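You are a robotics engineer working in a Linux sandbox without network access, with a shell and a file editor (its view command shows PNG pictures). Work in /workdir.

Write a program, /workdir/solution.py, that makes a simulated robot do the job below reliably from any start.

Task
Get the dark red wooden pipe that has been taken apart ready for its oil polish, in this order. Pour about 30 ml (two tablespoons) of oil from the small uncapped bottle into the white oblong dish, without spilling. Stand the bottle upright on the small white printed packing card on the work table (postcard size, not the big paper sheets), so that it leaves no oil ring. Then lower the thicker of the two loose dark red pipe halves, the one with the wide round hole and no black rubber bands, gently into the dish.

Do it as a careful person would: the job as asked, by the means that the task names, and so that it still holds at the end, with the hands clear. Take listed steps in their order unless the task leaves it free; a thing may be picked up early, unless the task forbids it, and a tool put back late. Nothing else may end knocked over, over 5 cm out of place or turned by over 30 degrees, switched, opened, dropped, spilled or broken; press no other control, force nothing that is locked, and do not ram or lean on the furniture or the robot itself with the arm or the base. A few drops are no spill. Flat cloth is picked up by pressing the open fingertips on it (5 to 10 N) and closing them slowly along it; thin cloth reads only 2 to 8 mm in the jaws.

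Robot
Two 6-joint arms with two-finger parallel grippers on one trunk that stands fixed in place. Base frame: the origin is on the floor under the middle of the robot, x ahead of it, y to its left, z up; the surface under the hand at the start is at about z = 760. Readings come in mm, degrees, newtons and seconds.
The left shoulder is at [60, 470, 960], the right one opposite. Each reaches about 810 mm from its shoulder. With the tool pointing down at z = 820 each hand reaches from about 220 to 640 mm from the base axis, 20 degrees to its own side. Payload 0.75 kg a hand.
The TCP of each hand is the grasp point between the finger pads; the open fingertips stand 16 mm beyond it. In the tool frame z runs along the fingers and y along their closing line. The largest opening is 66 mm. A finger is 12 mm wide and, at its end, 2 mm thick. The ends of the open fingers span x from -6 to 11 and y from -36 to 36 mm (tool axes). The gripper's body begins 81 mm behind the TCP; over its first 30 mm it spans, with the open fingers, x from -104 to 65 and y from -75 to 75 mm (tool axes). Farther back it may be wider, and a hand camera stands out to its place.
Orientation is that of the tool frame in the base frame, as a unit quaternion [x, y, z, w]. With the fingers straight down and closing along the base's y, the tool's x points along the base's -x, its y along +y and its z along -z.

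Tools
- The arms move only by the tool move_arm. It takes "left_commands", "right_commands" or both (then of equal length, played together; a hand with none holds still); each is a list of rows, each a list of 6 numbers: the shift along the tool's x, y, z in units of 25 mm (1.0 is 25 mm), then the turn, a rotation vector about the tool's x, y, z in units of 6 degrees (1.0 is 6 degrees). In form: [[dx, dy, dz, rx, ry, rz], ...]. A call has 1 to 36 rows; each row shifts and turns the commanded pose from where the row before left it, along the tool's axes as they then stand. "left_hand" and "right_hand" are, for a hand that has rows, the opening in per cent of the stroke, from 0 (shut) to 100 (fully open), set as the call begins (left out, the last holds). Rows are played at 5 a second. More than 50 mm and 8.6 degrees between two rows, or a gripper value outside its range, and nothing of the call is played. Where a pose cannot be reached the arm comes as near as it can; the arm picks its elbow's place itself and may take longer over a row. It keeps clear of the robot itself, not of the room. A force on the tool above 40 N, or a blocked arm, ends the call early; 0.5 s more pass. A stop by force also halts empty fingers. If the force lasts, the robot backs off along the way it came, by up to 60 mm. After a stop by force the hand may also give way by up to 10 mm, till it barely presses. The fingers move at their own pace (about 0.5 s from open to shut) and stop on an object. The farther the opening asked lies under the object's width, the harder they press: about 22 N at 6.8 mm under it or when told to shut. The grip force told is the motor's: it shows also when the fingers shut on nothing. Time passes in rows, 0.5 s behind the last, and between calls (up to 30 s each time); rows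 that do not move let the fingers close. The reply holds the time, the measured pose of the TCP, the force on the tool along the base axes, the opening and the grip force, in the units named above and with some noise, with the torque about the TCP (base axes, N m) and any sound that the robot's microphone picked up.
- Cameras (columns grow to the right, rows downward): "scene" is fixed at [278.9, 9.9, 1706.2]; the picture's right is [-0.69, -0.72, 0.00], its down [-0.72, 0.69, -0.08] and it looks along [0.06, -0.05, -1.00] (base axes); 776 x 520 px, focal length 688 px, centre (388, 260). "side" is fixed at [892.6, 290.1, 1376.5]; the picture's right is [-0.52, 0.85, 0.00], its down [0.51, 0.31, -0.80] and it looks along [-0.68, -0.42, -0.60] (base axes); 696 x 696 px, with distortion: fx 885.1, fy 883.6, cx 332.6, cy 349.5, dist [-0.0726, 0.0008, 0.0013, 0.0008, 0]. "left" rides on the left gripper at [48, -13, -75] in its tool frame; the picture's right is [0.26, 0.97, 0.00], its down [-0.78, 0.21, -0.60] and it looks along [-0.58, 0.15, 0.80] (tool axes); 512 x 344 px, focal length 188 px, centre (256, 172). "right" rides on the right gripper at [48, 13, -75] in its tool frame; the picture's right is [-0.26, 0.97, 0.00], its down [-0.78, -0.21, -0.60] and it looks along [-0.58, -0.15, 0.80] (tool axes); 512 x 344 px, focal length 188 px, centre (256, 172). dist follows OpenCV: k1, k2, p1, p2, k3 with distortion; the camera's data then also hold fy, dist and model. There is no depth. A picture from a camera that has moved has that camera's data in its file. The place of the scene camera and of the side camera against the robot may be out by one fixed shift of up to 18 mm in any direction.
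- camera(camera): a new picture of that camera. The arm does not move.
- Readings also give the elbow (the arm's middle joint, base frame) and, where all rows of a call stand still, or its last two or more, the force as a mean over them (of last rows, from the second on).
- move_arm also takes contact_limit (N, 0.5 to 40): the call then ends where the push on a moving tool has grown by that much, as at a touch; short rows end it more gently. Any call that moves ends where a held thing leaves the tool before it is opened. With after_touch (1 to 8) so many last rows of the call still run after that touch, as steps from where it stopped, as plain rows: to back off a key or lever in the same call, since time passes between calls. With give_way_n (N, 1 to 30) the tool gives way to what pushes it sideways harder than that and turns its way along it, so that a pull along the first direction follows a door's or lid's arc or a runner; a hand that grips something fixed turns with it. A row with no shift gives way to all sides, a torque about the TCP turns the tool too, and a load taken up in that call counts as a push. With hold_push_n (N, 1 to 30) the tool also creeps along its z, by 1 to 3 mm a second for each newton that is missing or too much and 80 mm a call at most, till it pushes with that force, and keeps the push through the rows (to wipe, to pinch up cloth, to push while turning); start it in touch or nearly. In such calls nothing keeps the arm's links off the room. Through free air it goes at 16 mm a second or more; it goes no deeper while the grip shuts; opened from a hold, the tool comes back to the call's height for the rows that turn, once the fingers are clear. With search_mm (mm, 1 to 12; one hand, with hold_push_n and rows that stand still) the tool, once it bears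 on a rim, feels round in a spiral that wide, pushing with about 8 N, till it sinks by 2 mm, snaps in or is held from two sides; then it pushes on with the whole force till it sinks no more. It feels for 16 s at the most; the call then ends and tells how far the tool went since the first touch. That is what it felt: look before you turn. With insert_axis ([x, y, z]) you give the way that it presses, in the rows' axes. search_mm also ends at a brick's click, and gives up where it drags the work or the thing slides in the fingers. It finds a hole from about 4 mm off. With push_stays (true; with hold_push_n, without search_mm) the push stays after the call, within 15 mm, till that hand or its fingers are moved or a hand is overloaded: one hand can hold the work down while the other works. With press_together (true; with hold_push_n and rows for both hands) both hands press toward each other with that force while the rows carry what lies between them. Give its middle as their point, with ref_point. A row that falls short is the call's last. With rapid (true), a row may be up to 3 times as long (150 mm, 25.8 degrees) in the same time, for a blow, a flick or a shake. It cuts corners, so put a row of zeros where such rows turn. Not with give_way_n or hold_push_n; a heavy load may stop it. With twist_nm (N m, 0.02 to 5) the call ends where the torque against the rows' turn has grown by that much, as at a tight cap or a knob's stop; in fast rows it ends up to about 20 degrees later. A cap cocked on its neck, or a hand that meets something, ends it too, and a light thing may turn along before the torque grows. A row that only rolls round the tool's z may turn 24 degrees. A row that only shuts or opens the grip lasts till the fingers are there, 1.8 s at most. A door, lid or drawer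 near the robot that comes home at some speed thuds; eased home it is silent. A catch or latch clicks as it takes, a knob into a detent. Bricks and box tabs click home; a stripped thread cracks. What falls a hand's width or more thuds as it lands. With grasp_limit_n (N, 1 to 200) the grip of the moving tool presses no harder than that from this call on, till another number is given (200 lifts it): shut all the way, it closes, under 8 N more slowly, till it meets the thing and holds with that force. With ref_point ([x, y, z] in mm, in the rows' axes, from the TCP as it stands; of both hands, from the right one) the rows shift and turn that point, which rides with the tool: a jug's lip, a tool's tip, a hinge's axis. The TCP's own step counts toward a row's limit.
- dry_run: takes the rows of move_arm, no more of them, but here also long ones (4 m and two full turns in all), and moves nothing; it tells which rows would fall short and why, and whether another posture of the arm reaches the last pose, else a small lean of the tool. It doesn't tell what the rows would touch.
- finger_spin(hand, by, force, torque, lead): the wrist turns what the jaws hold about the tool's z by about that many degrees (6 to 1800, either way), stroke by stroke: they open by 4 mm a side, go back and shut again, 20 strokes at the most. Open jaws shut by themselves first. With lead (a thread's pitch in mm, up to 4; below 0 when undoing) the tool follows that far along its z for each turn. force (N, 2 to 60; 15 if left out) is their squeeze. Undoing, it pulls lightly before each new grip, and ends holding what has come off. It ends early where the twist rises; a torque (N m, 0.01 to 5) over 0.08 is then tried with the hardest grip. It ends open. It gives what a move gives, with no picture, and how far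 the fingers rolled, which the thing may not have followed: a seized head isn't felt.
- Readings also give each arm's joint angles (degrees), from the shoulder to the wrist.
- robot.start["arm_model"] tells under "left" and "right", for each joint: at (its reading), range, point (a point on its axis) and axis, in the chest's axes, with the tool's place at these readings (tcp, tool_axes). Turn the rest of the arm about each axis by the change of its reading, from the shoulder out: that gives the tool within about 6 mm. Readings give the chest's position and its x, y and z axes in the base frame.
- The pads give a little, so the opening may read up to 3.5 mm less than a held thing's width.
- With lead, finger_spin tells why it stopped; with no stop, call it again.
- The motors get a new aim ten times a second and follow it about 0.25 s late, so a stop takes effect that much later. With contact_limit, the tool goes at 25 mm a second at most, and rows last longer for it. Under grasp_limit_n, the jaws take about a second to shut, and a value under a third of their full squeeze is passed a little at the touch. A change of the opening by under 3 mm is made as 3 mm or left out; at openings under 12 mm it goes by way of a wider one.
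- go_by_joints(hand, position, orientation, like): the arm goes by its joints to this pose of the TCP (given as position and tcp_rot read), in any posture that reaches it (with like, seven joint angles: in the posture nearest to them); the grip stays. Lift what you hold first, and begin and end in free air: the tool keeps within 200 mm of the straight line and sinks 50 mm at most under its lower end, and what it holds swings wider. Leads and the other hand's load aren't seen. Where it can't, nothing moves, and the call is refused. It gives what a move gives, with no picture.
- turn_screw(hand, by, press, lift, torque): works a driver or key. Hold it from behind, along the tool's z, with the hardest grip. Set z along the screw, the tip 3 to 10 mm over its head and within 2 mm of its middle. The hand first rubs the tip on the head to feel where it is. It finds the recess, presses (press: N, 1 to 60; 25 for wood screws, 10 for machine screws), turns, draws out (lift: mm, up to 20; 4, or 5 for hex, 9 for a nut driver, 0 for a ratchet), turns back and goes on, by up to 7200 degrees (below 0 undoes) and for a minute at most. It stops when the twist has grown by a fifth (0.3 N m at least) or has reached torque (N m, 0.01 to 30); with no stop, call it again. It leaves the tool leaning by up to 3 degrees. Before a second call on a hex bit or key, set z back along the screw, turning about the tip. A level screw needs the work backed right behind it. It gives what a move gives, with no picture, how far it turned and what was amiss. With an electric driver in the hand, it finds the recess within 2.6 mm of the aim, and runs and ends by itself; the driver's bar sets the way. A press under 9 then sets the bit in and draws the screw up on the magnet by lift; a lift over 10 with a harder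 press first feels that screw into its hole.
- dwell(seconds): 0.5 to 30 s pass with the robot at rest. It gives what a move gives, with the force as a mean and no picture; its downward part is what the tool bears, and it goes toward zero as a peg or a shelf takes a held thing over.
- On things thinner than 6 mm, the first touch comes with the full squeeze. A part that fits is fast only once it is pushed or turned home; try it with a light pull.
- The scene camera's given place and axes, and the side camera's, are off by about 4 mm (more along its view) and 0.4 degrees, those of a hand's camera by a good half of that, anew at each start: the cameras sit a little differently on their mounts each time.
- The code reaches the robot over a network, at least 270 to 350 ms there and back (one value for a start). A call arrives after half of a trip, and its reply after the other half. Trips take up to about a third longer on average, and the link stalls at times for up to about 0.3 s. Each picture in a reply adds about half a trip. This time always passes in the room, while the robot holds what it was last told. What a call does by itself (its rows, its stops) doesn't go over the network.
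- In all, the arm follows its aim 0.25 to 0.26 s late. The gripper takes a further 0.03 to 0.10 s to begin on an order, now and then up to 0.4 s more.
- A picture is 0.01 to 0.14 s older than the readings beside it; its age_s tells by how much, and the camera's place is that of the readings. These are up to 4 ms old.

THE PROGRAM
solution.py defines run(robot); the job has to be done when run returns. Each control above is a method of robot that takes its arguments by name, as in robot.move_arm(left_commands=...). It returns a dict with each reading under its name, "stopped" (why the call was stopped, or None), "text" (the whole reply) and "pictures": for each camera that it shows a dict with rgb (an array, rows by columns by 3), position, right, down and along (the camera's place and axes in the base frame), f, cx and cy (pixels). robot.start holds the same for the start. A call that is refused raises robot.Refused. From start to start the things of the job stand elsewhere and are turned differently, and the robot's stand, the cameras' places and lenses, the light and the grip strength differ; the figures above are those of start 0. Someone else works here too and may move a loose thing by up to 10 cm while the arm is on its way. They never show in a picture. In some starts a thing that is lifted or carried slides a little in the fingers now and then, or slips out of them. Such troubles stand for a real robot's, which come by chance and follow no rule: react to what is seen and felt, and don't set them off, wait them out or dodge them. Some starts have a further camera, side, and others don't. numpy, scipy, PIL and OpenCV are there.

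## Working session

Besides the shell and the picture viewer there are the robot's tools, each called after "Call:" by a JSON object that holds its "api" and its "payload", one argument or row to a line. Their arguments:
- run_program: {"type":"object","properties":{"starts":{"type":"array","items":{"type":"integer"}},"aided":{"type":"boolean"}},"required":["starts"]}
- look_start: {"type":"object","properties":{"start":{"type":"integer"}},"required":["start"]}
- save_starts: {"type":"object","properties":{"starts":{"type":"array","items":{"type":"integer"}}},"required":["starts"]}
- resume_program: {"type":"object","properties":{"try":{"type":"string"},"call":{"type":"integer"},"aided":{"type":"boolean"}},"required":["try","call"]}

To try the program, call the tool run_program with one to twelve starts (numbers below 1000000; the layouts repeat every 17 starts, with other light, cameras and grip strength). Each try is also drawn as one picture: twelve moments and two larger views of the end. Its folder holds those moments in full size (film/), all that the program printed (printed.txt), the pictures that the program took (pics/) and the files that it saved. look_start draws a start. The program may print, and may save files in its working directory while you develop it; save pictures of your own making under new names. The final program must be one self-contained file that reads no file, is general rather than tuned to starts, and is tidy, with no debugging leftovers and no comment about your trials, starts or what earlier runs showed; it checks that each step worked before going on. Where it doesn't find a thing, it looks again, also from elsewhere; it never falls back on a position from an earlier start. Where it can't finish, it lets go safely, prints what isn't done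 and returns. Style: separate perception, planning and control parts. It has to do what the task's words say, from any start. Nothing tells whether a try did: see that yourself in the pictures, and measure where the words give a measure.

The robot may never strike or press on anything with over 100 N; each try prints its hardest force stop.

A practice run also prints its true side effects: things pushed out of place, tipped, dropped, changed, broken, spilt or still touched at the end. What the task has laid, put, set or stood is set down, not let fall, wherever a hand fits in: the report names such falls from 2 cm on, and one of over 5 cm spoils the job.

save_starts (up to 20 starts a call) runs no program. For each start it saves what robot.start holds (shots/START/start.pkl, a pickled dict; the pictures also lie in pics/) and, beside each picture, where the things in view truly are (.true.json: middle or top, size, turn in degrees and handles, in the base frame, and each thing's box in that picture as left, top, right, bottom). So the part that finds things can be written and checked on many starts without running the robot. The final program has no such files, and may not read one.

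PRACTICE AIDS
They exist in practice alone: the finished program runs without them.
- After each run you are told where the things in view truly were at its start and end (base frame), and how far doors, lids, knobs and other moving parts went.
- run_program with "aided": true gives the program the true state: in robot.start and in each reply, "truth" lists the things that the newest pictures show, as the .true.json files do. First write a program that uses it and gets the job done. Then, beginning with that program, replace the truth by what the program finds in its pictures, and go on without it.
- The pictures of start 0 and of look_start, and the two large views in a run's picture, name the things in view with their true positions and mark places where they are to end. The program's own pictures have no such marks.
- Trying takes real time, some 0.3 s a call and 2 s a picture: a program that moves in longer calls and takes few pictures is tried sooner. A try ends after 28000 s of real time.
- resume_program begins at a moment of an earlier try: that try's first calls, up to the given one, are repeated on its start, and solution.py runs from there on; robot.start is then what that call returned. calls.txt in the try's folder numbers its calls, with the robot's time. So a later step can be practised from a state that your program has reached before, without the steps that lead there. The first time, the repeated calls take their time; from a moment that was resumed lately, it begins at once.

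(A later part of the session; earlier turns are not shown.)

View /workdir/viz/a.png

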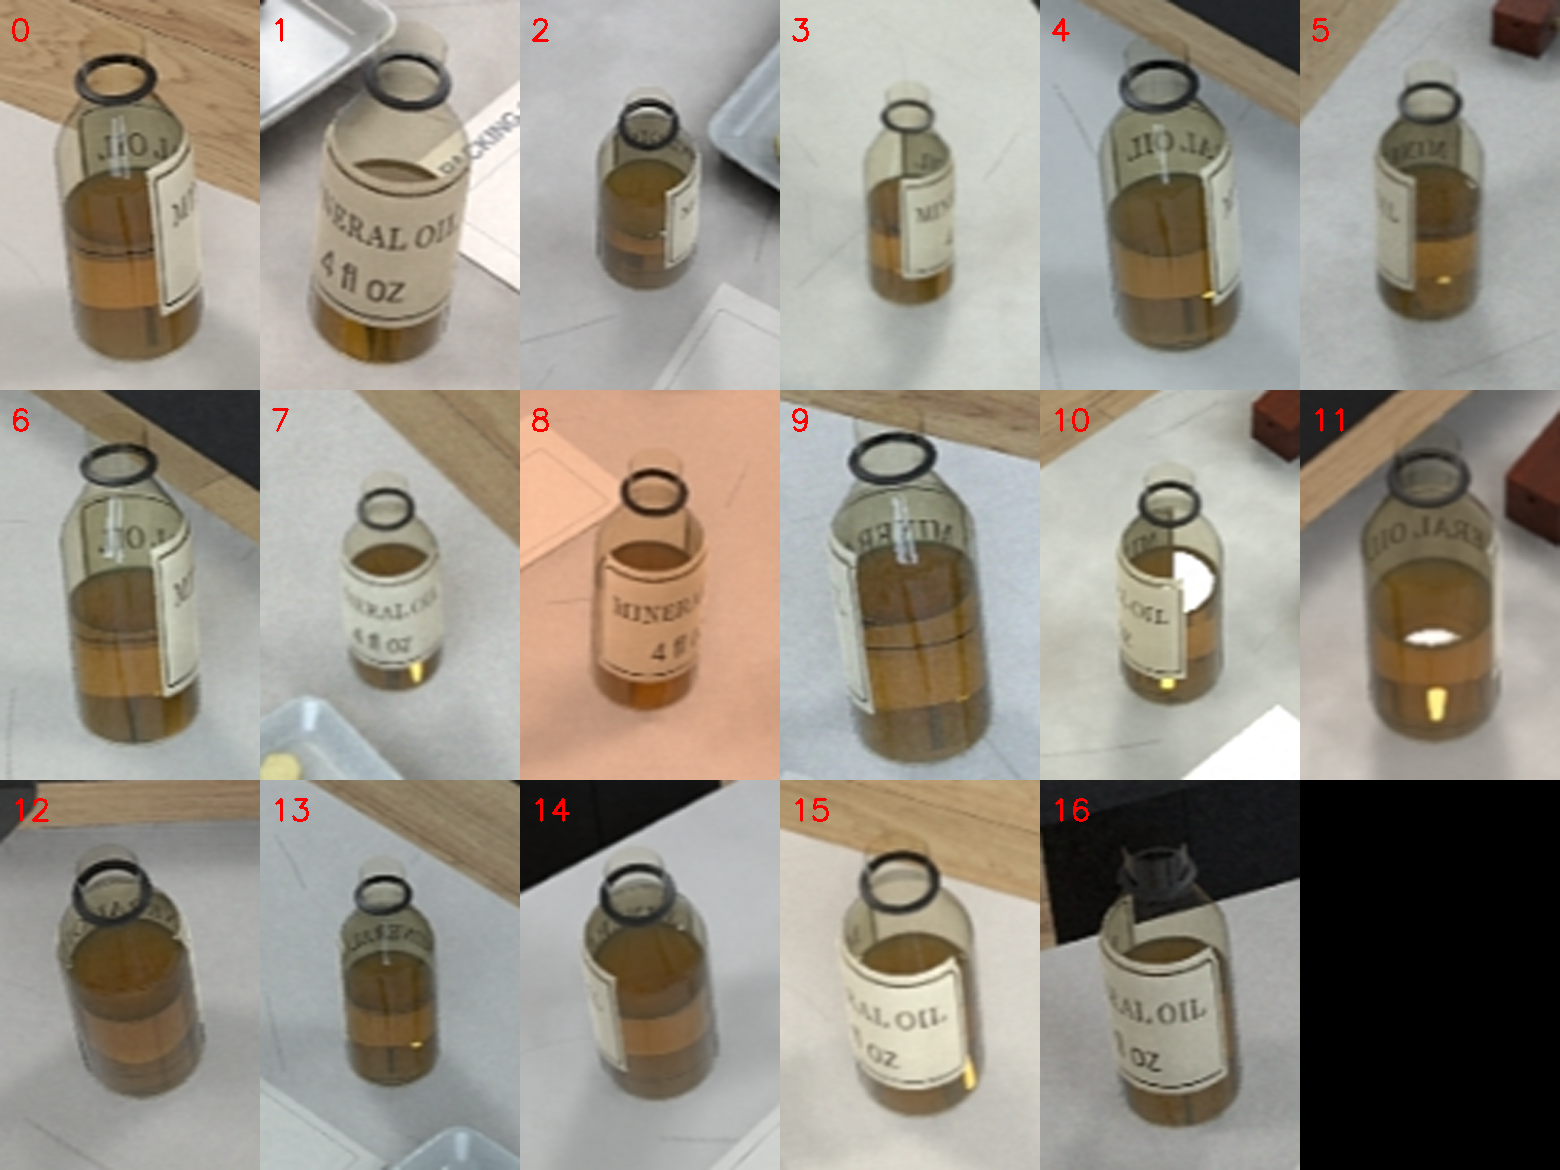

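```bash
cd /workdir; mkdir -p dev; cat > dev/kin.py <<'EOF'
import numpy as np
from scipy.spatial.transform import Rotation as Rot
def unit(v):
    v=np.asarray(v,float); return v/np.linalg.norm(v)
class Chain:
    def __init__(s, start, hand):
        m=start['arm_model'][hand]
        keep=[0,1,3,4,5,6]
        A=np.array(start['chest axes']).T; o=np.array(start['chest position'])
        s.at=np.radians(np.array(m['at'])[keep]); s.lim=np.radians(np.array(m['range'])[keep])
        s.pt=np.array(m['point'])[keep]@A.T+o
        ax=np.array(m['axis'])[keep]@A.T; s.ax=ax/np.linalg.norm(ax,axis=1)[:,None]
        s.p0=A@np.array(m['tcp'])+o
        s.R0=Rot.from_matrix(A@np.array(m['tool_axes']).T).as_matrix()
    def fk(s,q,full=False):
        R=np.eye(3); t=np.zeros(3); pts=[];axs=[]
        for i in range(6):
            pts.append(R@s.pt[i]+t); axs.append(R@s.ax[i])
            Ri=Rot.from_rotvec(s.ax[i]*(q[i]-s.at[i])).as_matrix()
            t=R@(s.pt[i]-Ri@s.pt[i])+t; R=R@Ri
        p=R@s.p0+t; Rt=R@s.R0
        if full: return p,Rt,np.array(pts),np.array(axs)
        return p,Rt
    def ik(s,p,R,q0):
        q=np.array(q0,float)
        for it in range(100):
            pp,RR,pts,axs=s.fk(q,True)
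            e=np.r_[p-pp,200*Rot.from_matrix(R@RR.T).as_rotvec()]
            if np.linalg.norm(e)<0.05: break
            J=np.vstack([np.cross(axs,pp-pts).T,200*axs.T])
            dq=J.T@np.linalg.solve(J@J.T+25*np.eye(6),e)
            dq*=min(1,0.3/np.abs(dq).max())
            q=np.clip(q+dq,s.lim[:,0],s.lim[:,1])
        return q,np.linalg.norm(e)
def toolR(az,pitch,roll=0):
    """az: heading of the fingers; pitch: below horizontal (90 = down)"""
    a,p=np.radians([az,pitch])
    z=np.array([np.cos(a)*np.cos(p),np.sin(a)*np.cos(p),-np.sin(p)])
    y=np.array([-np.sin(a),np.cos(a),0]); x=np.cross(y,z)
    return np.column_stack([x,y,z])@Rot.from_rotvec([0,0,np.radians(roll)]).as_matrix()
EOF
cat > solution.py <<'EOF'
import os, sys, time
import numpy as np
def run(robot):
    print(os.getcwd(), os.listdir('.'), sys.path, __file__ if '__file__' in globals() else None)
    print([a for a in dir(robot) if not a.startswith('_')])
    print(robot.start.keys())
    print(robot.start.get('truth'))
    r=robot.move_arm(right_commands=[[0,0,-1,0,0,0]]*4)
    print(r['text']); print(r.keys(), r['pictures'].keys())
    r=robot.move_arm(right_commands=[[0,0,0,0,0,0]]*2)
    print(r['text'])
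    r=robot.move_arm(right_commands=[[0,0,0,0,0,0]]*2)
    print(r['text'])
    r=robot.move_arm(right_commands=[[0,0,1,0,0,0]]*4)
    print(r['text'])
    r=robot.move_arm(right_commands=[[0,0,0,0,0,0]]*2)
    print(r['text'])
    r=robot.move_arm(right_commands=[[0,-1,-1,0,0,0]]*6,left_commands=[[0,1,0,0,0,0]]*6)
    print(r['text']); print(r['pictures'].keys())
    r=robot.dry_run(right_commands=[[0,0,0,0,-1,0]]*10)
    print(r)
    r=robot.camera(camera='scene')
    print(r['text'], r.keys()); print(r.get('truth'))
    r=robot.dwell(seconds=1)
    print(r['text'], r.keys())
EOF
```

```text
(no output)
```

Call:
{"api": "run_program", "payload": {
  "starts": [0],
  "aided": true
}}

```text
start 0: the program ran to its end; ended at 12 s after 9 calls; force stops 0; side effects: none; picture: runs/002_start0/film.png
truly, at the start (base frame, mm): bottle of mineral oil middle [369.0, -146.0, 821.0], turned -111.0 degrees; oblong dish middle [494.0, 74.0, 768.0], turned 97.0 degrees; packing card middle [477.0, -131.0, 761.0], turned -72.0 degrees; padauk pipe bowl middle [360.0, 40.0, 777.0], turned -90.0 degrees; lid middle [540.0, -300.0, 767.0], turned -90.0 degrees; blue polishing cloth middle [445.0, 46.0, 772.0], its own corners [[476.0, 28.0, 767.0], [462.0, 75.0, 770.0], [417.0, 62.0, 764.0], [427.0, 15.0, 767.0]], 95% lying open; padauk pipe stem middle [468.0, 106.0, 775.0], turned -90.0 degrees; pat of beeswax middle [497.0, 157.0, 768.0], turned 59.0 degrees; paper towel middle [715.0, -15.0, 760.0], its own corners [[575.0, 235.0, 761.0], [575.0, -265.0, 762.0], [855.0, -265.0, 763.0], [855.0, 235.0, 760.0]], 100% lying open; lid middle [735.0, -325.0, 780.0], turned -78.0 degrees; tin of paste wax middle [735.0, -325.0, 770.0], turned -78.0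 degrees
truly, at the end (base frame, mm): bottle of mineral oil middle [369.0, -146.0, 821.0], turned -111.0 degrees; oblong dish middle [494.0, 74.0, 768.0], turned 97.0 degrees; packing card middle [477.0, -131.0, 761.0], turned -72.0 degrees; padauk pipe bowl middle [360.0, 40.0, 777.0], turned -90.0 degrees; lid middle [540.0, -300.0, 767.0], turned -90.0 degrees; pat of beeswax middle [497.0, 157.0, 768.0], turned 59.0 degrees; padauk pipe stem middle [468.0, 106.0, 775.0], turned -90.0 degrees; blue polishing cloth middle [445.0, 46.0, 772.0], its own corners [[476.0, 28.0, 767.0], [462.0, 75.0, 770.0], [417.0, 62.0, 764.0], [427.0, 15.0, 767.0]], 95% lying open
'name': 'bottle of mineral oil', 'centre': [369.0, -146.0, 821.0], 'size': [46.0, 46.0, 123.0], 'yaw': -111.0, 'tilt': 0, 'foot_top_z': [760.0, 883.0]}, {'name': 'oblong dish', 'centre': [494.0, 74.0, 768.0], 'size': [224.0, 110.0, 17.0], 'yaw': 97.0, 'tilt': 0, 'foot_top_z': [760.0, 777.0]}, {'name': 'packing card', 'centre': [477.0, -131.0, 761.0], 'size': [127.0, 76.0, 2.0], 'yaw': -72.0, 'tilt': 0, 'foot_top_z': [760.0, 761.0]}, {'name': 'padauk pipe bowl', 'centre': [360.0, 40.0, 777.0], 'size': [45.0, 34.0, 35.0], 'yaw': -90.0, 'tilt': 0, 'foot_top_z': [760.0, 795.0]}, {'name': 'lid', 'centre': [540.0, -300.0, 767.0], 'size': [27.0, 27.0, 14.0], 'yaw': -90.0, 'tilt': 0, 'foot_top_z': [760.0, 774.0]}, {'name': 'pat of beeswax', 'centre': [497.0, 157.0, 768.0], 'size': [26.0, 21.0, 8.0], 'yaw': 59.0, 'tilt': 0, 'foot_top_z': [764.0, 772.0]}, {'name': 'padauk pipe stem', 'centre': [468.0, 106.0, 775.0], 'size': [45.0, 34.0, 22.0], 'yaw': -90.0, 'tilt': 0, 'foot_top_z': [764.0, 786.0]}, {'name': 'blue polishing cloth', 'centre': [445.0, 46.0, 772.0], 'corners': [[476.0, 28.0, 767.0], [462.0, 75.0, 770.0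], [417.0, 62.0, 764.0], [427.0, 15.0, 767.0]], 'top_z': 780.0, 'own_corners': [[476.0, 28.0, 767.0], [462.0, 75.0, 770.0], [417.0, 62.0, 764.0], [427.0, 15.0, 767.0]], 'lies_open': 0.95}]
t: 11.7
left_position: [264.5, 269.5, 1094.1]
left_tcp_rot: [0.0, 1.0, 0.006, -0.01]
left_contact_force: [8.0, -9.1, 5.8]
left_mean force: [8.17, -9.58, 6.98]
left_moment: [0.21, 0.13, 0.02]
left_grip_width: 66.1
left_grip_force: 0.1
left_joint angles: [44.2, -12.6, 0.0, 97.3, 0.3, 96.7, 44.2]
left_elbow: [55.0, 474.8, 1265.8]
right_position: [385.3, -316.8, 1127.4]
right_tcp_rot: [-0.001, 1.0, -0.005, -0.013]
right_contact_force: [2.3, 1.7, -6.1]
right_mean force: [1.37, 1.53, -6.58]
right_moment: [0.08, -0.35, -0.06]
right_grip_width: 66.1
right_grip_force: 0.0
right_joint angles: [25.2, 2.7, 0.0, 73.8, 0.1, 105.2, 25.1]
right_elbow: [127.1, -439.1, 1257.0]
chest position: [-0.1, 0.0, 960.0]
chest axes: [[1.0, 0.0, 0.0], [0.0, 1.0, 0.0], [0.0, 0.0, 1.0]] dict_keys(['stopped', 'text', 't', 'left_position', 'left_tcp_rot', 'left_contact_force', 'left_mean force', 'left_moment', 'left_grip_width', 'left_grip_force', 'left_joint angles', 'left_elbow', 'right_position', 'right_tcp_rot', 'right_contact_force', 'right_mean force', 'right_moment', 'right_grip_width', 'right_grip_force', 'right_joint angles', 'right_elbow', 'chest position', 'chest axes', 'truth', 'pictures'])
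```

```bash
cd /workdir; ls -R runs/002_start0 | head -60; cat runs/002_start0/calls.txt | cut -c1-200; grep -v -E "^chest|moment|grip_|elbow" runs/002_start0/printed.txt | cut -c1-700
```

```text
runs/002_start0:
calls.txt
film
film.png
pics
printed.txt
solution.py

runs/002_start0/film:
00_0s.png
01_0s.png
02_6s.png
03_6s.png
04_6s.png
05_6s.png
06_10s.png
07_10s.png
08_10s.png
09_10s.png
10_12s.png
11_12s.png

runs/002_start0/pics:
000_left.json
000_left.png
000_right.json
000_right.png
000_scene.json
000_scene.png
000_side.json
000_side.png
009_scene.json
009_scene.png
1 1.6 s move_arm
2 2.8 s move_arm
3 4.1 s move_arm
4 5.7 s move_arm
5 7.0 s move_arm
6 9.0 s move_arm
7 9.4 s dry_run
8 9.7 s camera
9 11.7 s dwell
['Refused', 'start']
[{'name': 'bottle of mineral oil', 'centre': [369.0, -146.0, 821.0], 'size': [46.0, 46.0, 123.0], 'yaw': -111.0, 'tilt': 0, 'foot_top_z': [760.0, 883.0]}, {'name': 'oblong dish', 'centre': [494.0, 74.0, 768.0], 'size': [224.0, 110.0, 17.0], 'yaw': 97.0, 'tilt': 0, 'foot_top_z': [760.0, 777.0]}, {'name': 'packing card', 'centre': [477.0, -131.0, 761.0], 'size': [127.0, 76.0, 2.0], 'yaw': -72.0, 'tilt': 0, 'foot_top_z': [760.0, 761.0]}, {'name': 'padauk pipe bowl', 'centre': [360.0, 40.0, 777.0], 'size': [45.0, 34.0, 35.0], 'yaw': -90.0, 'tilt': 0, 'foot_top_z': [760.0, 795.0]}, {'name': 'lid', 'centre': [540.0, -300.0, 767.0], 'size': [27.0, 27.0, 14.0], 'yaw': -90.0, 'tilt': 0, 'foot_top_z':
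t: 1.6
left_position: [263.5, 120.5, 1094.4]
left_tcp_rot: [0.001, 1.0, 0.004, -0.004]
left_contact_force: [-2.6, 3.5, -3.5]
left_joint angles: [59.7, 10.0, 0.0, 70.5, 0.3, 100.1, 59.6]
right_position: [382.5, -168.2, 1085.2]
right_tcp_rot: [-0.002, 1.0, -0.001, -0.001]
right_contact_force: [-12.7, -10.1, -8.6]
right_joint angles: [43.1, 17.6, 0.0, 61.4, 0.0, 101.1, 42.8]
right joints allow a turn about the tool's z of: [130.0, -210.0]
t: 2.8
left_position: [263.5, 120.5, 1094.5]
left_tcp_rot: [0.001, 1.0, 0.004, -0.004]
left_contact_force: [-2.3, 2.3, -3.5]
left_mean force: [-2.09, 3.07, -3.39]
left_joint angles: [59.7, 10.0, 0.0, 70.5, 0.3, 100.2, 59.6]
right_position: [382.4, -168.3, 1086.8]
right_tcp_rot: [-0.002, 1.0, -0.001, 0.0]
right_contact_force: [-12.6, -11.3, -9.6]
right_mean force: [-12.73, -11.63, -9.9]
right_joint angles: [43.1, 17.6, 0.0, 61.1, 0.0, 101.4, 42.8]
right joints allow a turn about the tool's z of: [130.0, -210.0]
t: 4.1
left_position: [263.6, 120.5, 1094.6]
left_tcp_rot: [0.0, 1.0, 0.004, -0.004]
left_contact_force: [-1.8, 3.0, -2.4]
left_mean force: [-1.49, 2.68, -2.96]
left_joint angles: [59.7, 10.0, 0.0, 70.5, 0.3, 100.2, 59.6]
right_position: [382.5, -168.2, 1086.9]
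right_tcp_rot: [-0.002, 1.0, -0.001, 0.0]
right_contact_force: [-11.0, -10.2, -8.4]
right_mean force: [-11.65, -10.81, -8.63]
right_joint angles: [43.1, 17.7, 0.0, 61.0, 0.0, 101.4, 42.8]
right joints allow a turn about the tool's z of: [130.0, -210.0]
t: 5.7
left_position: [263.6, 120.5, 1094.7]
left_tcp_rot: [0.0, 1.0, 0.004, -0.004]
left_contact_force: [-1.9, 1.6, -2.8]
left_joint angles: [59.7, 10.0, 0.0, 70.4, 0.3, 100.2, 59.6]
right_position: [384.0, -167.4, 988.2]
right_tcp_rot: [-0.001, 1.0, -0.002, -0.002]
right_contact_force: [5.0, 3.7, 4.5]
right_joint angles: [43.1, 17.5, 0.0, 80.2, 0.0, 82.6, 42.9]
right joints allow a turn about the tool's z of: [130.0, -210.0]
t: 7.0
left_position: [263.6, 120.5, 1094.7]
left_tcp_rot: [0.0, 1.0, 0.004, -0.004]
left_contact_force: [-1.1, 1.7, -2.7]
left_mean force: [-1.42, 2.18, -2.23]
left_joint angles: [59.7, 10.0, 0.0, 70.4, 0.3, 100.2, 59.6]
right_position: [383.8, -167.5, 987.2]
right_tcp_rot: [-0.001, 1.0, -0.002, -0.002]
right_contact_force: [3.7, 3.8, 4.0]
right_mean force: [4.4, 3.89, 5.15]
right_joint angles: [43.1, 17.5, 0.0, 80.4, 0.0, 82.4, 42.9]
right joints allow a turn about the tool's z of: [130.0, -210.0]
t: 9.0
left_position: [265.1, 268.4, 1094.7]
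left_tcp_rot: [0.001, 1.0, 0.006, -0.01]
left_contact_force: [8.8, -9.7, 8.1]
left_joint angles: [44.3, -12.5, 0.0, 97.0, 0.3, 96.7, 44.2]
right_position: [385.2, -315.5, 1125.1]
right_tcp_rot: [-0.001, 1.0, -0.006, -0.014]
right_contact_force: [1.3, 2.0, -7.4]
right_joint angles: [25.4, 2.8, 0.0, 74.1, 0.1, 104.9, 25.2]
left joints allow a turn about the tool's z of: [220.0, -130.0]
right joints allow a turn about the tool's z of: [150.0, -200.0]
dict_keys([])
{'stopped': None, 'text': 'every row is in reach', 'every row is in reach': '', 'truth': [{'name': 'bottle of mineral oil', 'centre': [369.0, -146.0, 821.0], 'size': [46.0, 46.0, 123.0], 'yaw': -111.0, 'tilt': 0, 'foot_top_z': [760.0, 883.0]}, {'name': 'oblong dish', 'centre': [494.0, 74.0, 768.0], 'size': [224.0, 110.0, 17.0], 'yaw': 97.0, 'tilt': 0, 'foot_top_z': [760.0, 777.0]}, {'name': 'packing card', 'centre': [477.0, -131.0, 761.0], 'size': [127.0, 76.0, 2.0], 'yaw': -72.0, 'tilt': 0, 'foot_top_z': [760.0, 761.0]}, {'name': 'padauk pipe bowl', 'centre': [360.0, 40.0, 777.0], 'size': [45.0, 34.0, 35.0], 'yaw': -90.0, 'tilt': 0, 'foot_top_z': [760.0, 795.0]}, {'name': 'lid', 'centre': [
taken dict_keys(['stopped', 'text', 'taken', 'truth', 'pictures'])
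[{'name': 'bottle of mineral oil', 'centre': [369.0, -146.0, 821.0], 'size': [46.0, 46.0, 123.0], 'yaw': -111.0, 'tilt': 0, 'foot_top_z': [760.0, 883.0]}, {'name': 'oblong dish', 'centre': [494.0, 74.0, 768.0], 'size': [224.0, 110.0, 17.0], 'yaw': 97.0, 'tilt': 0, 'foot_top_z': [760.0, 777.0]}, {'name': 'packing card', 'centre': [477.0, -131.0, 761.0], 'size': [127.0, 76.0, 2.0], 'yaw': -72.0, 'tilt': 0, 'foot_top_z': [760.0, 761.0]}, {'name': 'padauk pipe bowl', 'centre': [360.0, 40.0, 777.0], 'size': [45.0, 34.0, 35.0], 'yaw': -90.0, 'tilt': 0, 'foot_top_z': [760.0, 795.0]}, {'name': 'lid', 'centre': [540.0, -300.0, 767.0], 'size': [27.0, 27.0, 14.0], 'yaw': -90.0, 'tilt': 0, 'foot_top_z':
t: 11.7
left_position: [264.5, 269.5, 1094.1]
left_tcp_rot: [0.0, 1.0, 0.006, -0.01]
left_contact_force: [8.0, -9.1, 5.8]
left_mean force: [8.17, -9.58, 6.98]
left_joint angles: [44.2, -12.6, 0.0, 97.3, 0.3, 96.7, 44.2]
right_position: [385.3, -316.8, 1127.4]
right_tcp_rot: [-0.001, 1.0, -0.005, -0.013]
right_contact_force: [2.3, 1.7, -6.1]
right_mean force: [1.37, 1.53, -6.58]
right_joint angles: [25.2, 2.7, 0.0, 73.8, 0.1, 105.2, 25.1]
```

```bash
cd /workdir; cat > dev/h.py <<'EOF'
import numpy as np, pickle, cv2
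from scipy.spatial.transform import Rotation as Rot
from kin import *
np.set_printoptions(precision=1,suppress=True,linewidth=160)
class H:
    def __init__(s,robot):
        s.robot=robot; s.r=robot.start; s.log=[]; s.truth=robot.start.get('truth')
        s.cmd={h:s.pose(h) for h in('left','right')}
    def pose(s,h):
        return np.array(s.r[h+'_position'],float),Rot.from_quat(s.r[h+'_tcp_rot']).as_matrix()
    def thing(s,n):
        return [t for t in s.truth if t['name'].startswith(n)][0]
    def rows(s,h,way,step,deg):
        p,R=s.cmd[h]; out=[]
        for p1,R1 in way:
            p1=np.array(p1,float)
            rv=Rot.from_matrix(R.T@R1).as_rotvec()
            n=max(1,int(np.ceil(max(np.linalg.norm(p1-p)/step,np.degrees(np.linalg.norm(rv))/deg))))
            d=(p1-p)/n; dR=Rot.from_rotvec(rv/n).as_matrix()
            for i in range(n):
                out.append([*(R.T@d/25),*(np.degrees(rv)/n/6)]); R=R@dR
            p,R=p1,R1
        s.cmd[h]=(p,R)
        return [[float(x) for x in r] for r in out]
    def move(s,left=None,right=None,step=25,deg=6,settle=2,tag='',**kw):
        rows={h:s.rows(h,w,step,deg) for h,w in(('left',left),('right',right)) if w is not None}
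        n=max(len(r) for r in rows.values())+settle
        for h in rows: rows[h]+= [[0.]*6]*(n-len(rows[h]))
        for i in range(0,n,36):
            r=s.robot.move_arm(**{h+'_commands':rows[h][i:i+36] for h in rows},**kw)
            s.r=r
            if r['stopped']:
                print('STOPPED',r['stopped'])
                for h in rows: s.cmd[h]=s.pose(h)
                break
        s.show(tag,rows)
        s.log.append(('move',tag,{k:v for k,v in s.r.items()},dict(s.cmd)))
        return s.r
    def show(s,tag,hands):
        for h in hands:
            p,R=s.pose(h); pc,Rc=s.cmd[h]
            extra=[l for l in s.r['text'].split('\n') if not l.startswith(('left_','right_','chest','t:','left joints','right joints'))]
            print(f"{tag} t={s.r['t']} {h} p={p} err={p-pc} rot={np.degrees(Rot.from_matrix(R@Rc.T).as_rotvec())} F={s.r[h+'_contact_force']} w={s.r[h+'_grip_width']} g={s.r[h+'_grip_force']} q={s.r[h+'_joint angles']}",extra or '')
    def cam(s,c,tag=''):
        r=s.robot.camera(camera=c)
        s.truth=r.get('truth')
        s.log.append(('cam',tag,c,r['pictures'][c],s.truth,{k:v for k,v in s.r.items() if k!='pictures'}))
        return r['pictures'][c]
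    def save(s):
        pickle.dump(s.log,open('log.pkl','wb'))
EOF
cat > solution.py <<'EOF'
import sys; sys.path.insert(0,'/workdir/dev')
from h import *
def run(robot):
    h=H(robot)
    try:
        b=np.array(h.thing('bottle')['centre']); dish=h.thing('oblong')
        az=np.degrees(np.arctan2(b[1]+470,b[0]-60))
        h.move(left=[((330,420,1060),toolR(0,90))],right=[((330,-400,1060),toolR(0,90))],tag='park')
        h.cam('scene','park')
        R=toolR(az,25); g=np.array([b[0],b[1],760+60]); d=R[:,2].copy(); d[2]=0; d=unit(d)
        h.move(right=[(g-110*d+[0,0,130],R),(g-110*d+[0,0,30],R)],tag='pre')
        h.cam('right','pre'); h.cam('scene','pre')
        h.move(right=[(g-60*d,R)],step=10,tag='pre2')
        h.cam('right','pre2'); h.cam('side','pre2')
        h.move(right=[(g-25*d,R)],step=8,tag='pre3')
        h.cam('right','pre3')
    finally: h.save()
EOF
```

```text
(no output)
```

Call:
{"api": "run_program", "payload": {
  "starts": [0],
  "aided": true
}}

```text
start 0: the program ran to its end; ended at 17 s after 10 calls; force stops 0; side effects: oil bottle is still touched; picture: runs/003_start0/film.png
truly, at the start (base frame, mm): bottle of mineral oil middle [369.0, -146.0, 821.0], turned -111.0 degrees; oblong dish middle [494.0, 74.0, 768.0], turned 97.0 degrees; packing card middle [477.0, -131.0, 761.0], turned -72.0 degrees; padauk pipe bowl middle [360.0, 40.0, 777.0], turned -90.0 degrees; lid middle [540.0, -300.0, 767.0], turned -90.0 degrees; blue polishing cloth middle [445.0, 46.0, 772.0], its own corners [[476.0, 28.0, 767.0], [462.0, 75.0, 770.0], [417.0, 62.0, 764.0], [427.0, 15.0, 767.0]], 95% lying open; padauk pipe stem middle [468.0, 106.0, 775.0], turned -90.0 degrees; pat of beeswax middle [497.0, 157.0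, 768.0], turned 59.0 degrees; paper towel middle [715.0, -15.0, 760.0], its own corners [[575.0, 235.0, 761.0], [575.0, -265.0, 762.0], [855.0, -265.0, 763.0], [855.0, 235.0, 760.0]], 100% lying open; lid middle [735.0, -325.0, 780.0], turned -78.0 degrees; tin of paste wax middle [735.0, -325.0, 770.0], turned -78.0 degrees
truly, at the end (base frame, mm): bottle of mineral oil middle [376.0, -143.0, 823.0], turned -116.0 degrees; oblong dish middle [494.0, 74.0, 768.0], turned 97.0 degrees; packing card middle [477.0, -131.0, 761.0], turned -72.0 degrees; padauk pipe bowl middle [360.0, 40.0, 777.0], turned -90.0 degrees; lid middle [540.0, -300.0, 767.0], turned -90.0 degrees; blue polishing cloth middle [445.0, 46.0, 772.0], its own corners [[476.0, 28.0, 767.0], [462.0, 75.0, 770.0], [417.0, 62.0, 764.0], [427.0, 15.0, 767.0]], 95% lying open; padauk pipe stem middle [468.0, 106.0, 775.0], turned -90.0 degrees; pat of beeswax middle [497.0, 157.0, 768.0], turned 59.0 degrees; paper towel middle [715.0, -15.0, 760.0], its own corners [[575.0, 235.0, 761.0], [575.0, -265.0, 762.0], [855.0, -265.0, 763.0], [855.0, 235.0, 760.0]], 100% lying open; lid middle [735.0, -325.0, 780.0], turned -78.0 degrees; tin of paste wax middle [735.0, -325.0, 770.0], turned -78.0 degrees; rubber ring middle [759.0, -64.0, 762.0]; rubber ring middle [782.0, -79.0, 762.0]
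park t=3.8 left p=[ 330.8  417.8 1054.7] err=[ 0.8 -2.2 -5.3] rot=[-0.5  1.1  0.2] F=[12.7, -3.5, 6.2] w=66.1 g=0.1 q=[10.5, -15.1, 0.0, 107.1, 0.6, 89.0, 10.7] 
park t=3.8 right p=[ 332.1 -399.9 1056.4] err=[ 2.1  0.1 -3.6] rot=[ 0.3  0.3 -0.1] F=[11.5, 4.5, 2.4] w=66.1 g=0.0 q=[14.2, -14.5, 0.0, 106.3, 0.4, 88.6, 14.2] 
pre t=9.3 right p=[ 293.1 -223.2  854.3] err=[0.  2.4 4.3] rot=[ 0.5 -0.6  0.3] F=[-1.8, 1.5, 10.6] w=66.1 g=0.1 q=[46.7, 14.6, 0.0, 160.8, 0.1, -61.1, -0.1] 
pre2 t=12.8 right p=[ 328.9 -188.1  826. ] err=[1.3 1.3 6. ] rot=[ 0.6 -0.7  0.2] F=[-7.4, -4.9, 7.9] w=66.1 g=0.0 q=[46.2, 25.1, 0.0, 149.9, -0.4, -60.9, -0.1] 
pre3 t=16.1 right p=[ 351.8 -163.   825.6] err=[0.1 1.1 5.6] rot=[ 0.5 -0.6  0.3] F=[-5.5, -8.3, 7.0] w=66.1 g=0.0 q=[46.4, 26.3, 0.0, 143.1, -0.2, -55.1, -0.1]
```

```bash
cd /workdir; cat > dev/mont.py <<'EOF'
import sys,cv2,numpy as np,glob
def mont(ims,cols,out,w=None,labels=None):
    if w: ims=[cv2.resize(i,(w,int(i.shape[0]*w/i.shape[1])),interpolation=cv2.INTER_CUBIC if w>i.shape[1] else cv2.INTER_AREA) for i in ims]
    H=max(i.shape[0] for i in ims); W=max(i.shape[1] for i in ims)
    ims=[cv2.copyMakeBorder(i,0,H-i.shape[0],0,W-i.shape[1],cv2.BORDER_CONSTANT) for i in ims]
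    if labels:
        for i,l in zip(ims,labels): cv2.putText(i,str(l),(4,16),0,0.55,(0,0,255),2)
    while len(ims)%cols: ims.append(ims[0]*0)
    cv2.imwrite(out,np.vstack([np.hstack(ims[i:i+cols]) for i in range(0,len(ims),cols)]))
if __name__=='__main__':
    cols=int(sys.argv[1]); w=int(sys.argv[2]); fs=sys.argv[3:]
    mont([cv2.imread(f) for f in fs],cols,'/workdir/viz/a.png',w,[f.split('/')[-1] for f in fs])
EOF
ls runs/003_start0/pics; cd runs/003_start0/pics; python3 /workdir/dev/mont.py 2 700 $(ls *.png | grep -v ^000)
```

```text
000_left.json
000_left.png
000_right.json
000_right.png
000_scene.json
000_scene.png
000_side.json
000_side.png
002_scene.json
002_scene.png
005_right.json
005_right.png
006_scene.json
006_scene.png
008_right.json
008_right.png
009_side.json
009_side.png
012_right.json
012_right.png
```

View /workdir/viz/a.png

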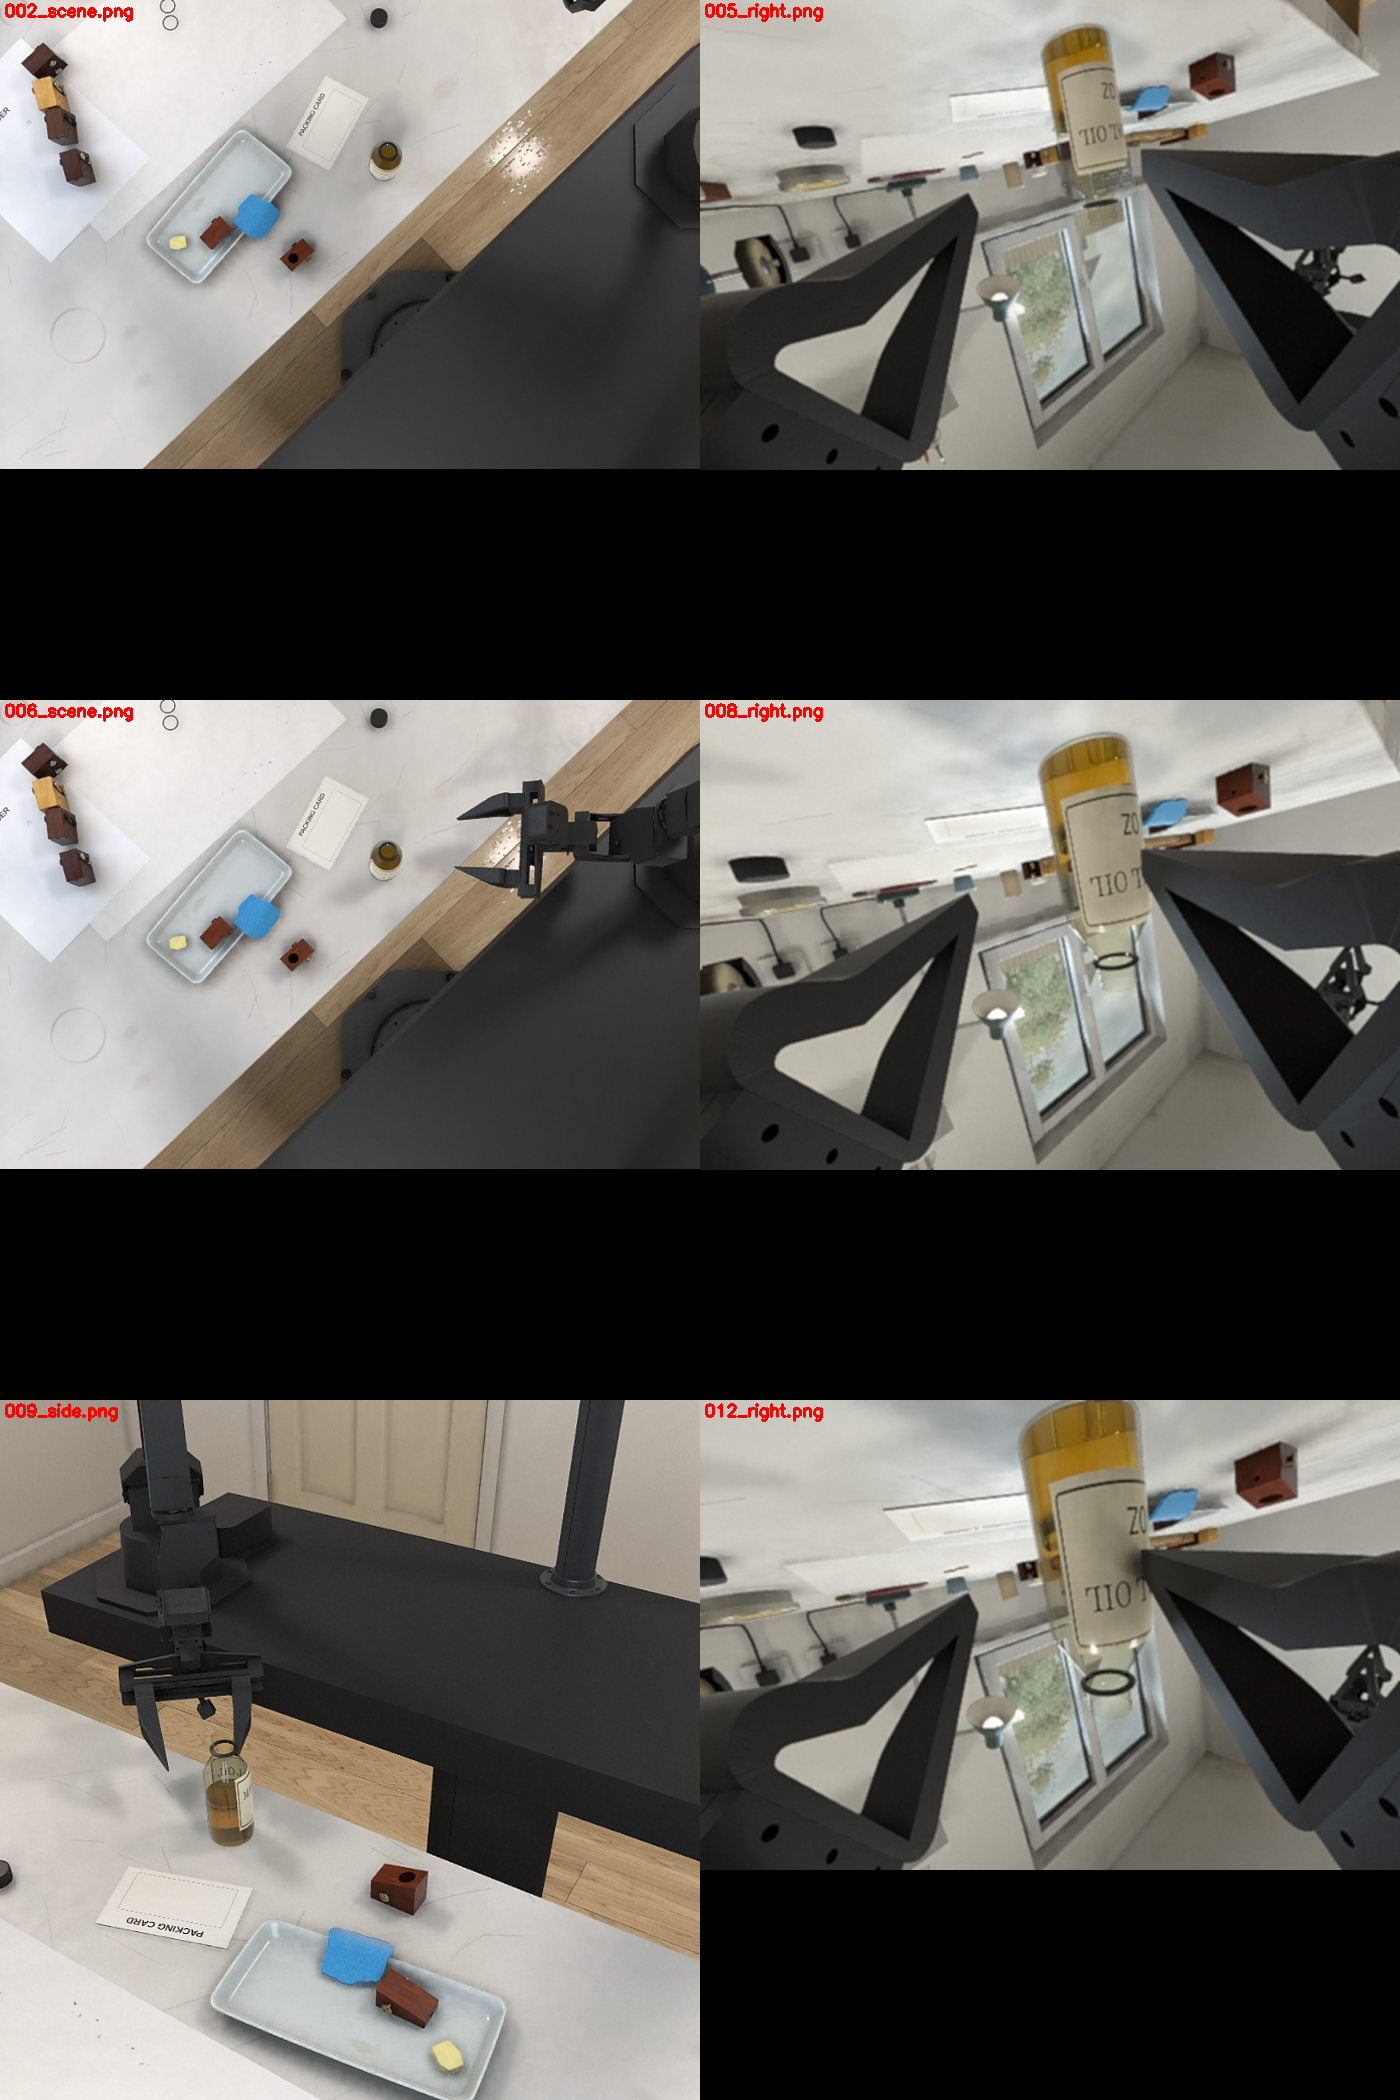

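```bash
cd /workdir; cat > solution.py <<'EOF'
import sys; sys.path.insert(0,'/workdir/dev')
from h import *
def run(robot):
    h=H(robot)
    try:
        b=np.array(h.thing('bottle')['centre']); dish=np.array(h.thing('oblong')['centre']); bowl=np.array(h.thing('padauk pipe bowl')['centre']); card=np.array(h.thing('packing')['centre'])
        parkL=((330,420,1060),toolR(0,90)); parkR=((330,-400,1060),toolR(0,90))
        h.move(left=[parkL],right=[parkR],tag='park')
        h.cam('scene','park')
        d=np.r_[dish[:2],0]; 
        for off,az,pi,ro in [((-60,-100,960),0,90,0),((-60,-100,960),50,90,0),((-30,-40,920),50,90,0),((-60,-140,1000),50,70,0),((0,0,950),50,60,0),((-60,-80,980),50,45,0),
                          ((-60,-80,980),50,45,60),((-30,-20,930),55,25,90),((-30,-20,930),55,25,-90),((-30,-50,940),30,100,0),((-60,-100,960),0,90,0)]:
            h.move(right=[(d+off,toolR(az,pi,ro))],tag='R'); h.cam('right','R')
        h.move(right=[parkR],tag='park')
        for off,az,pi,ro in [((-60,0,960),0,90,0),((-60,60,960),-50,90,0),((-30,20,900),-50,90,0),((-60,80,1000),-50,70,0),((-20,0,950),-50,60,0),((-30,0,900),-10,80,0),((-60,0,960),0,90,0)]:
            h.move(left=[(d+off,toolR(az,pi,ro))],tag='L'); h.cam('left','L')
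        for off,az,pi,ro in [((20,0,100),0,90,0),((20,0,60),0,90,0),((0,0,60),-50,75,0),((0,0,60),-90,70,0),((0,0,60),40,85,0)]:
            h.move(left=[(bowl+off,toolR(az,pi,ro))],tag='B'); h.cam('left','B')
    finally: h.save()
EOF
```

```text
(no output)
```

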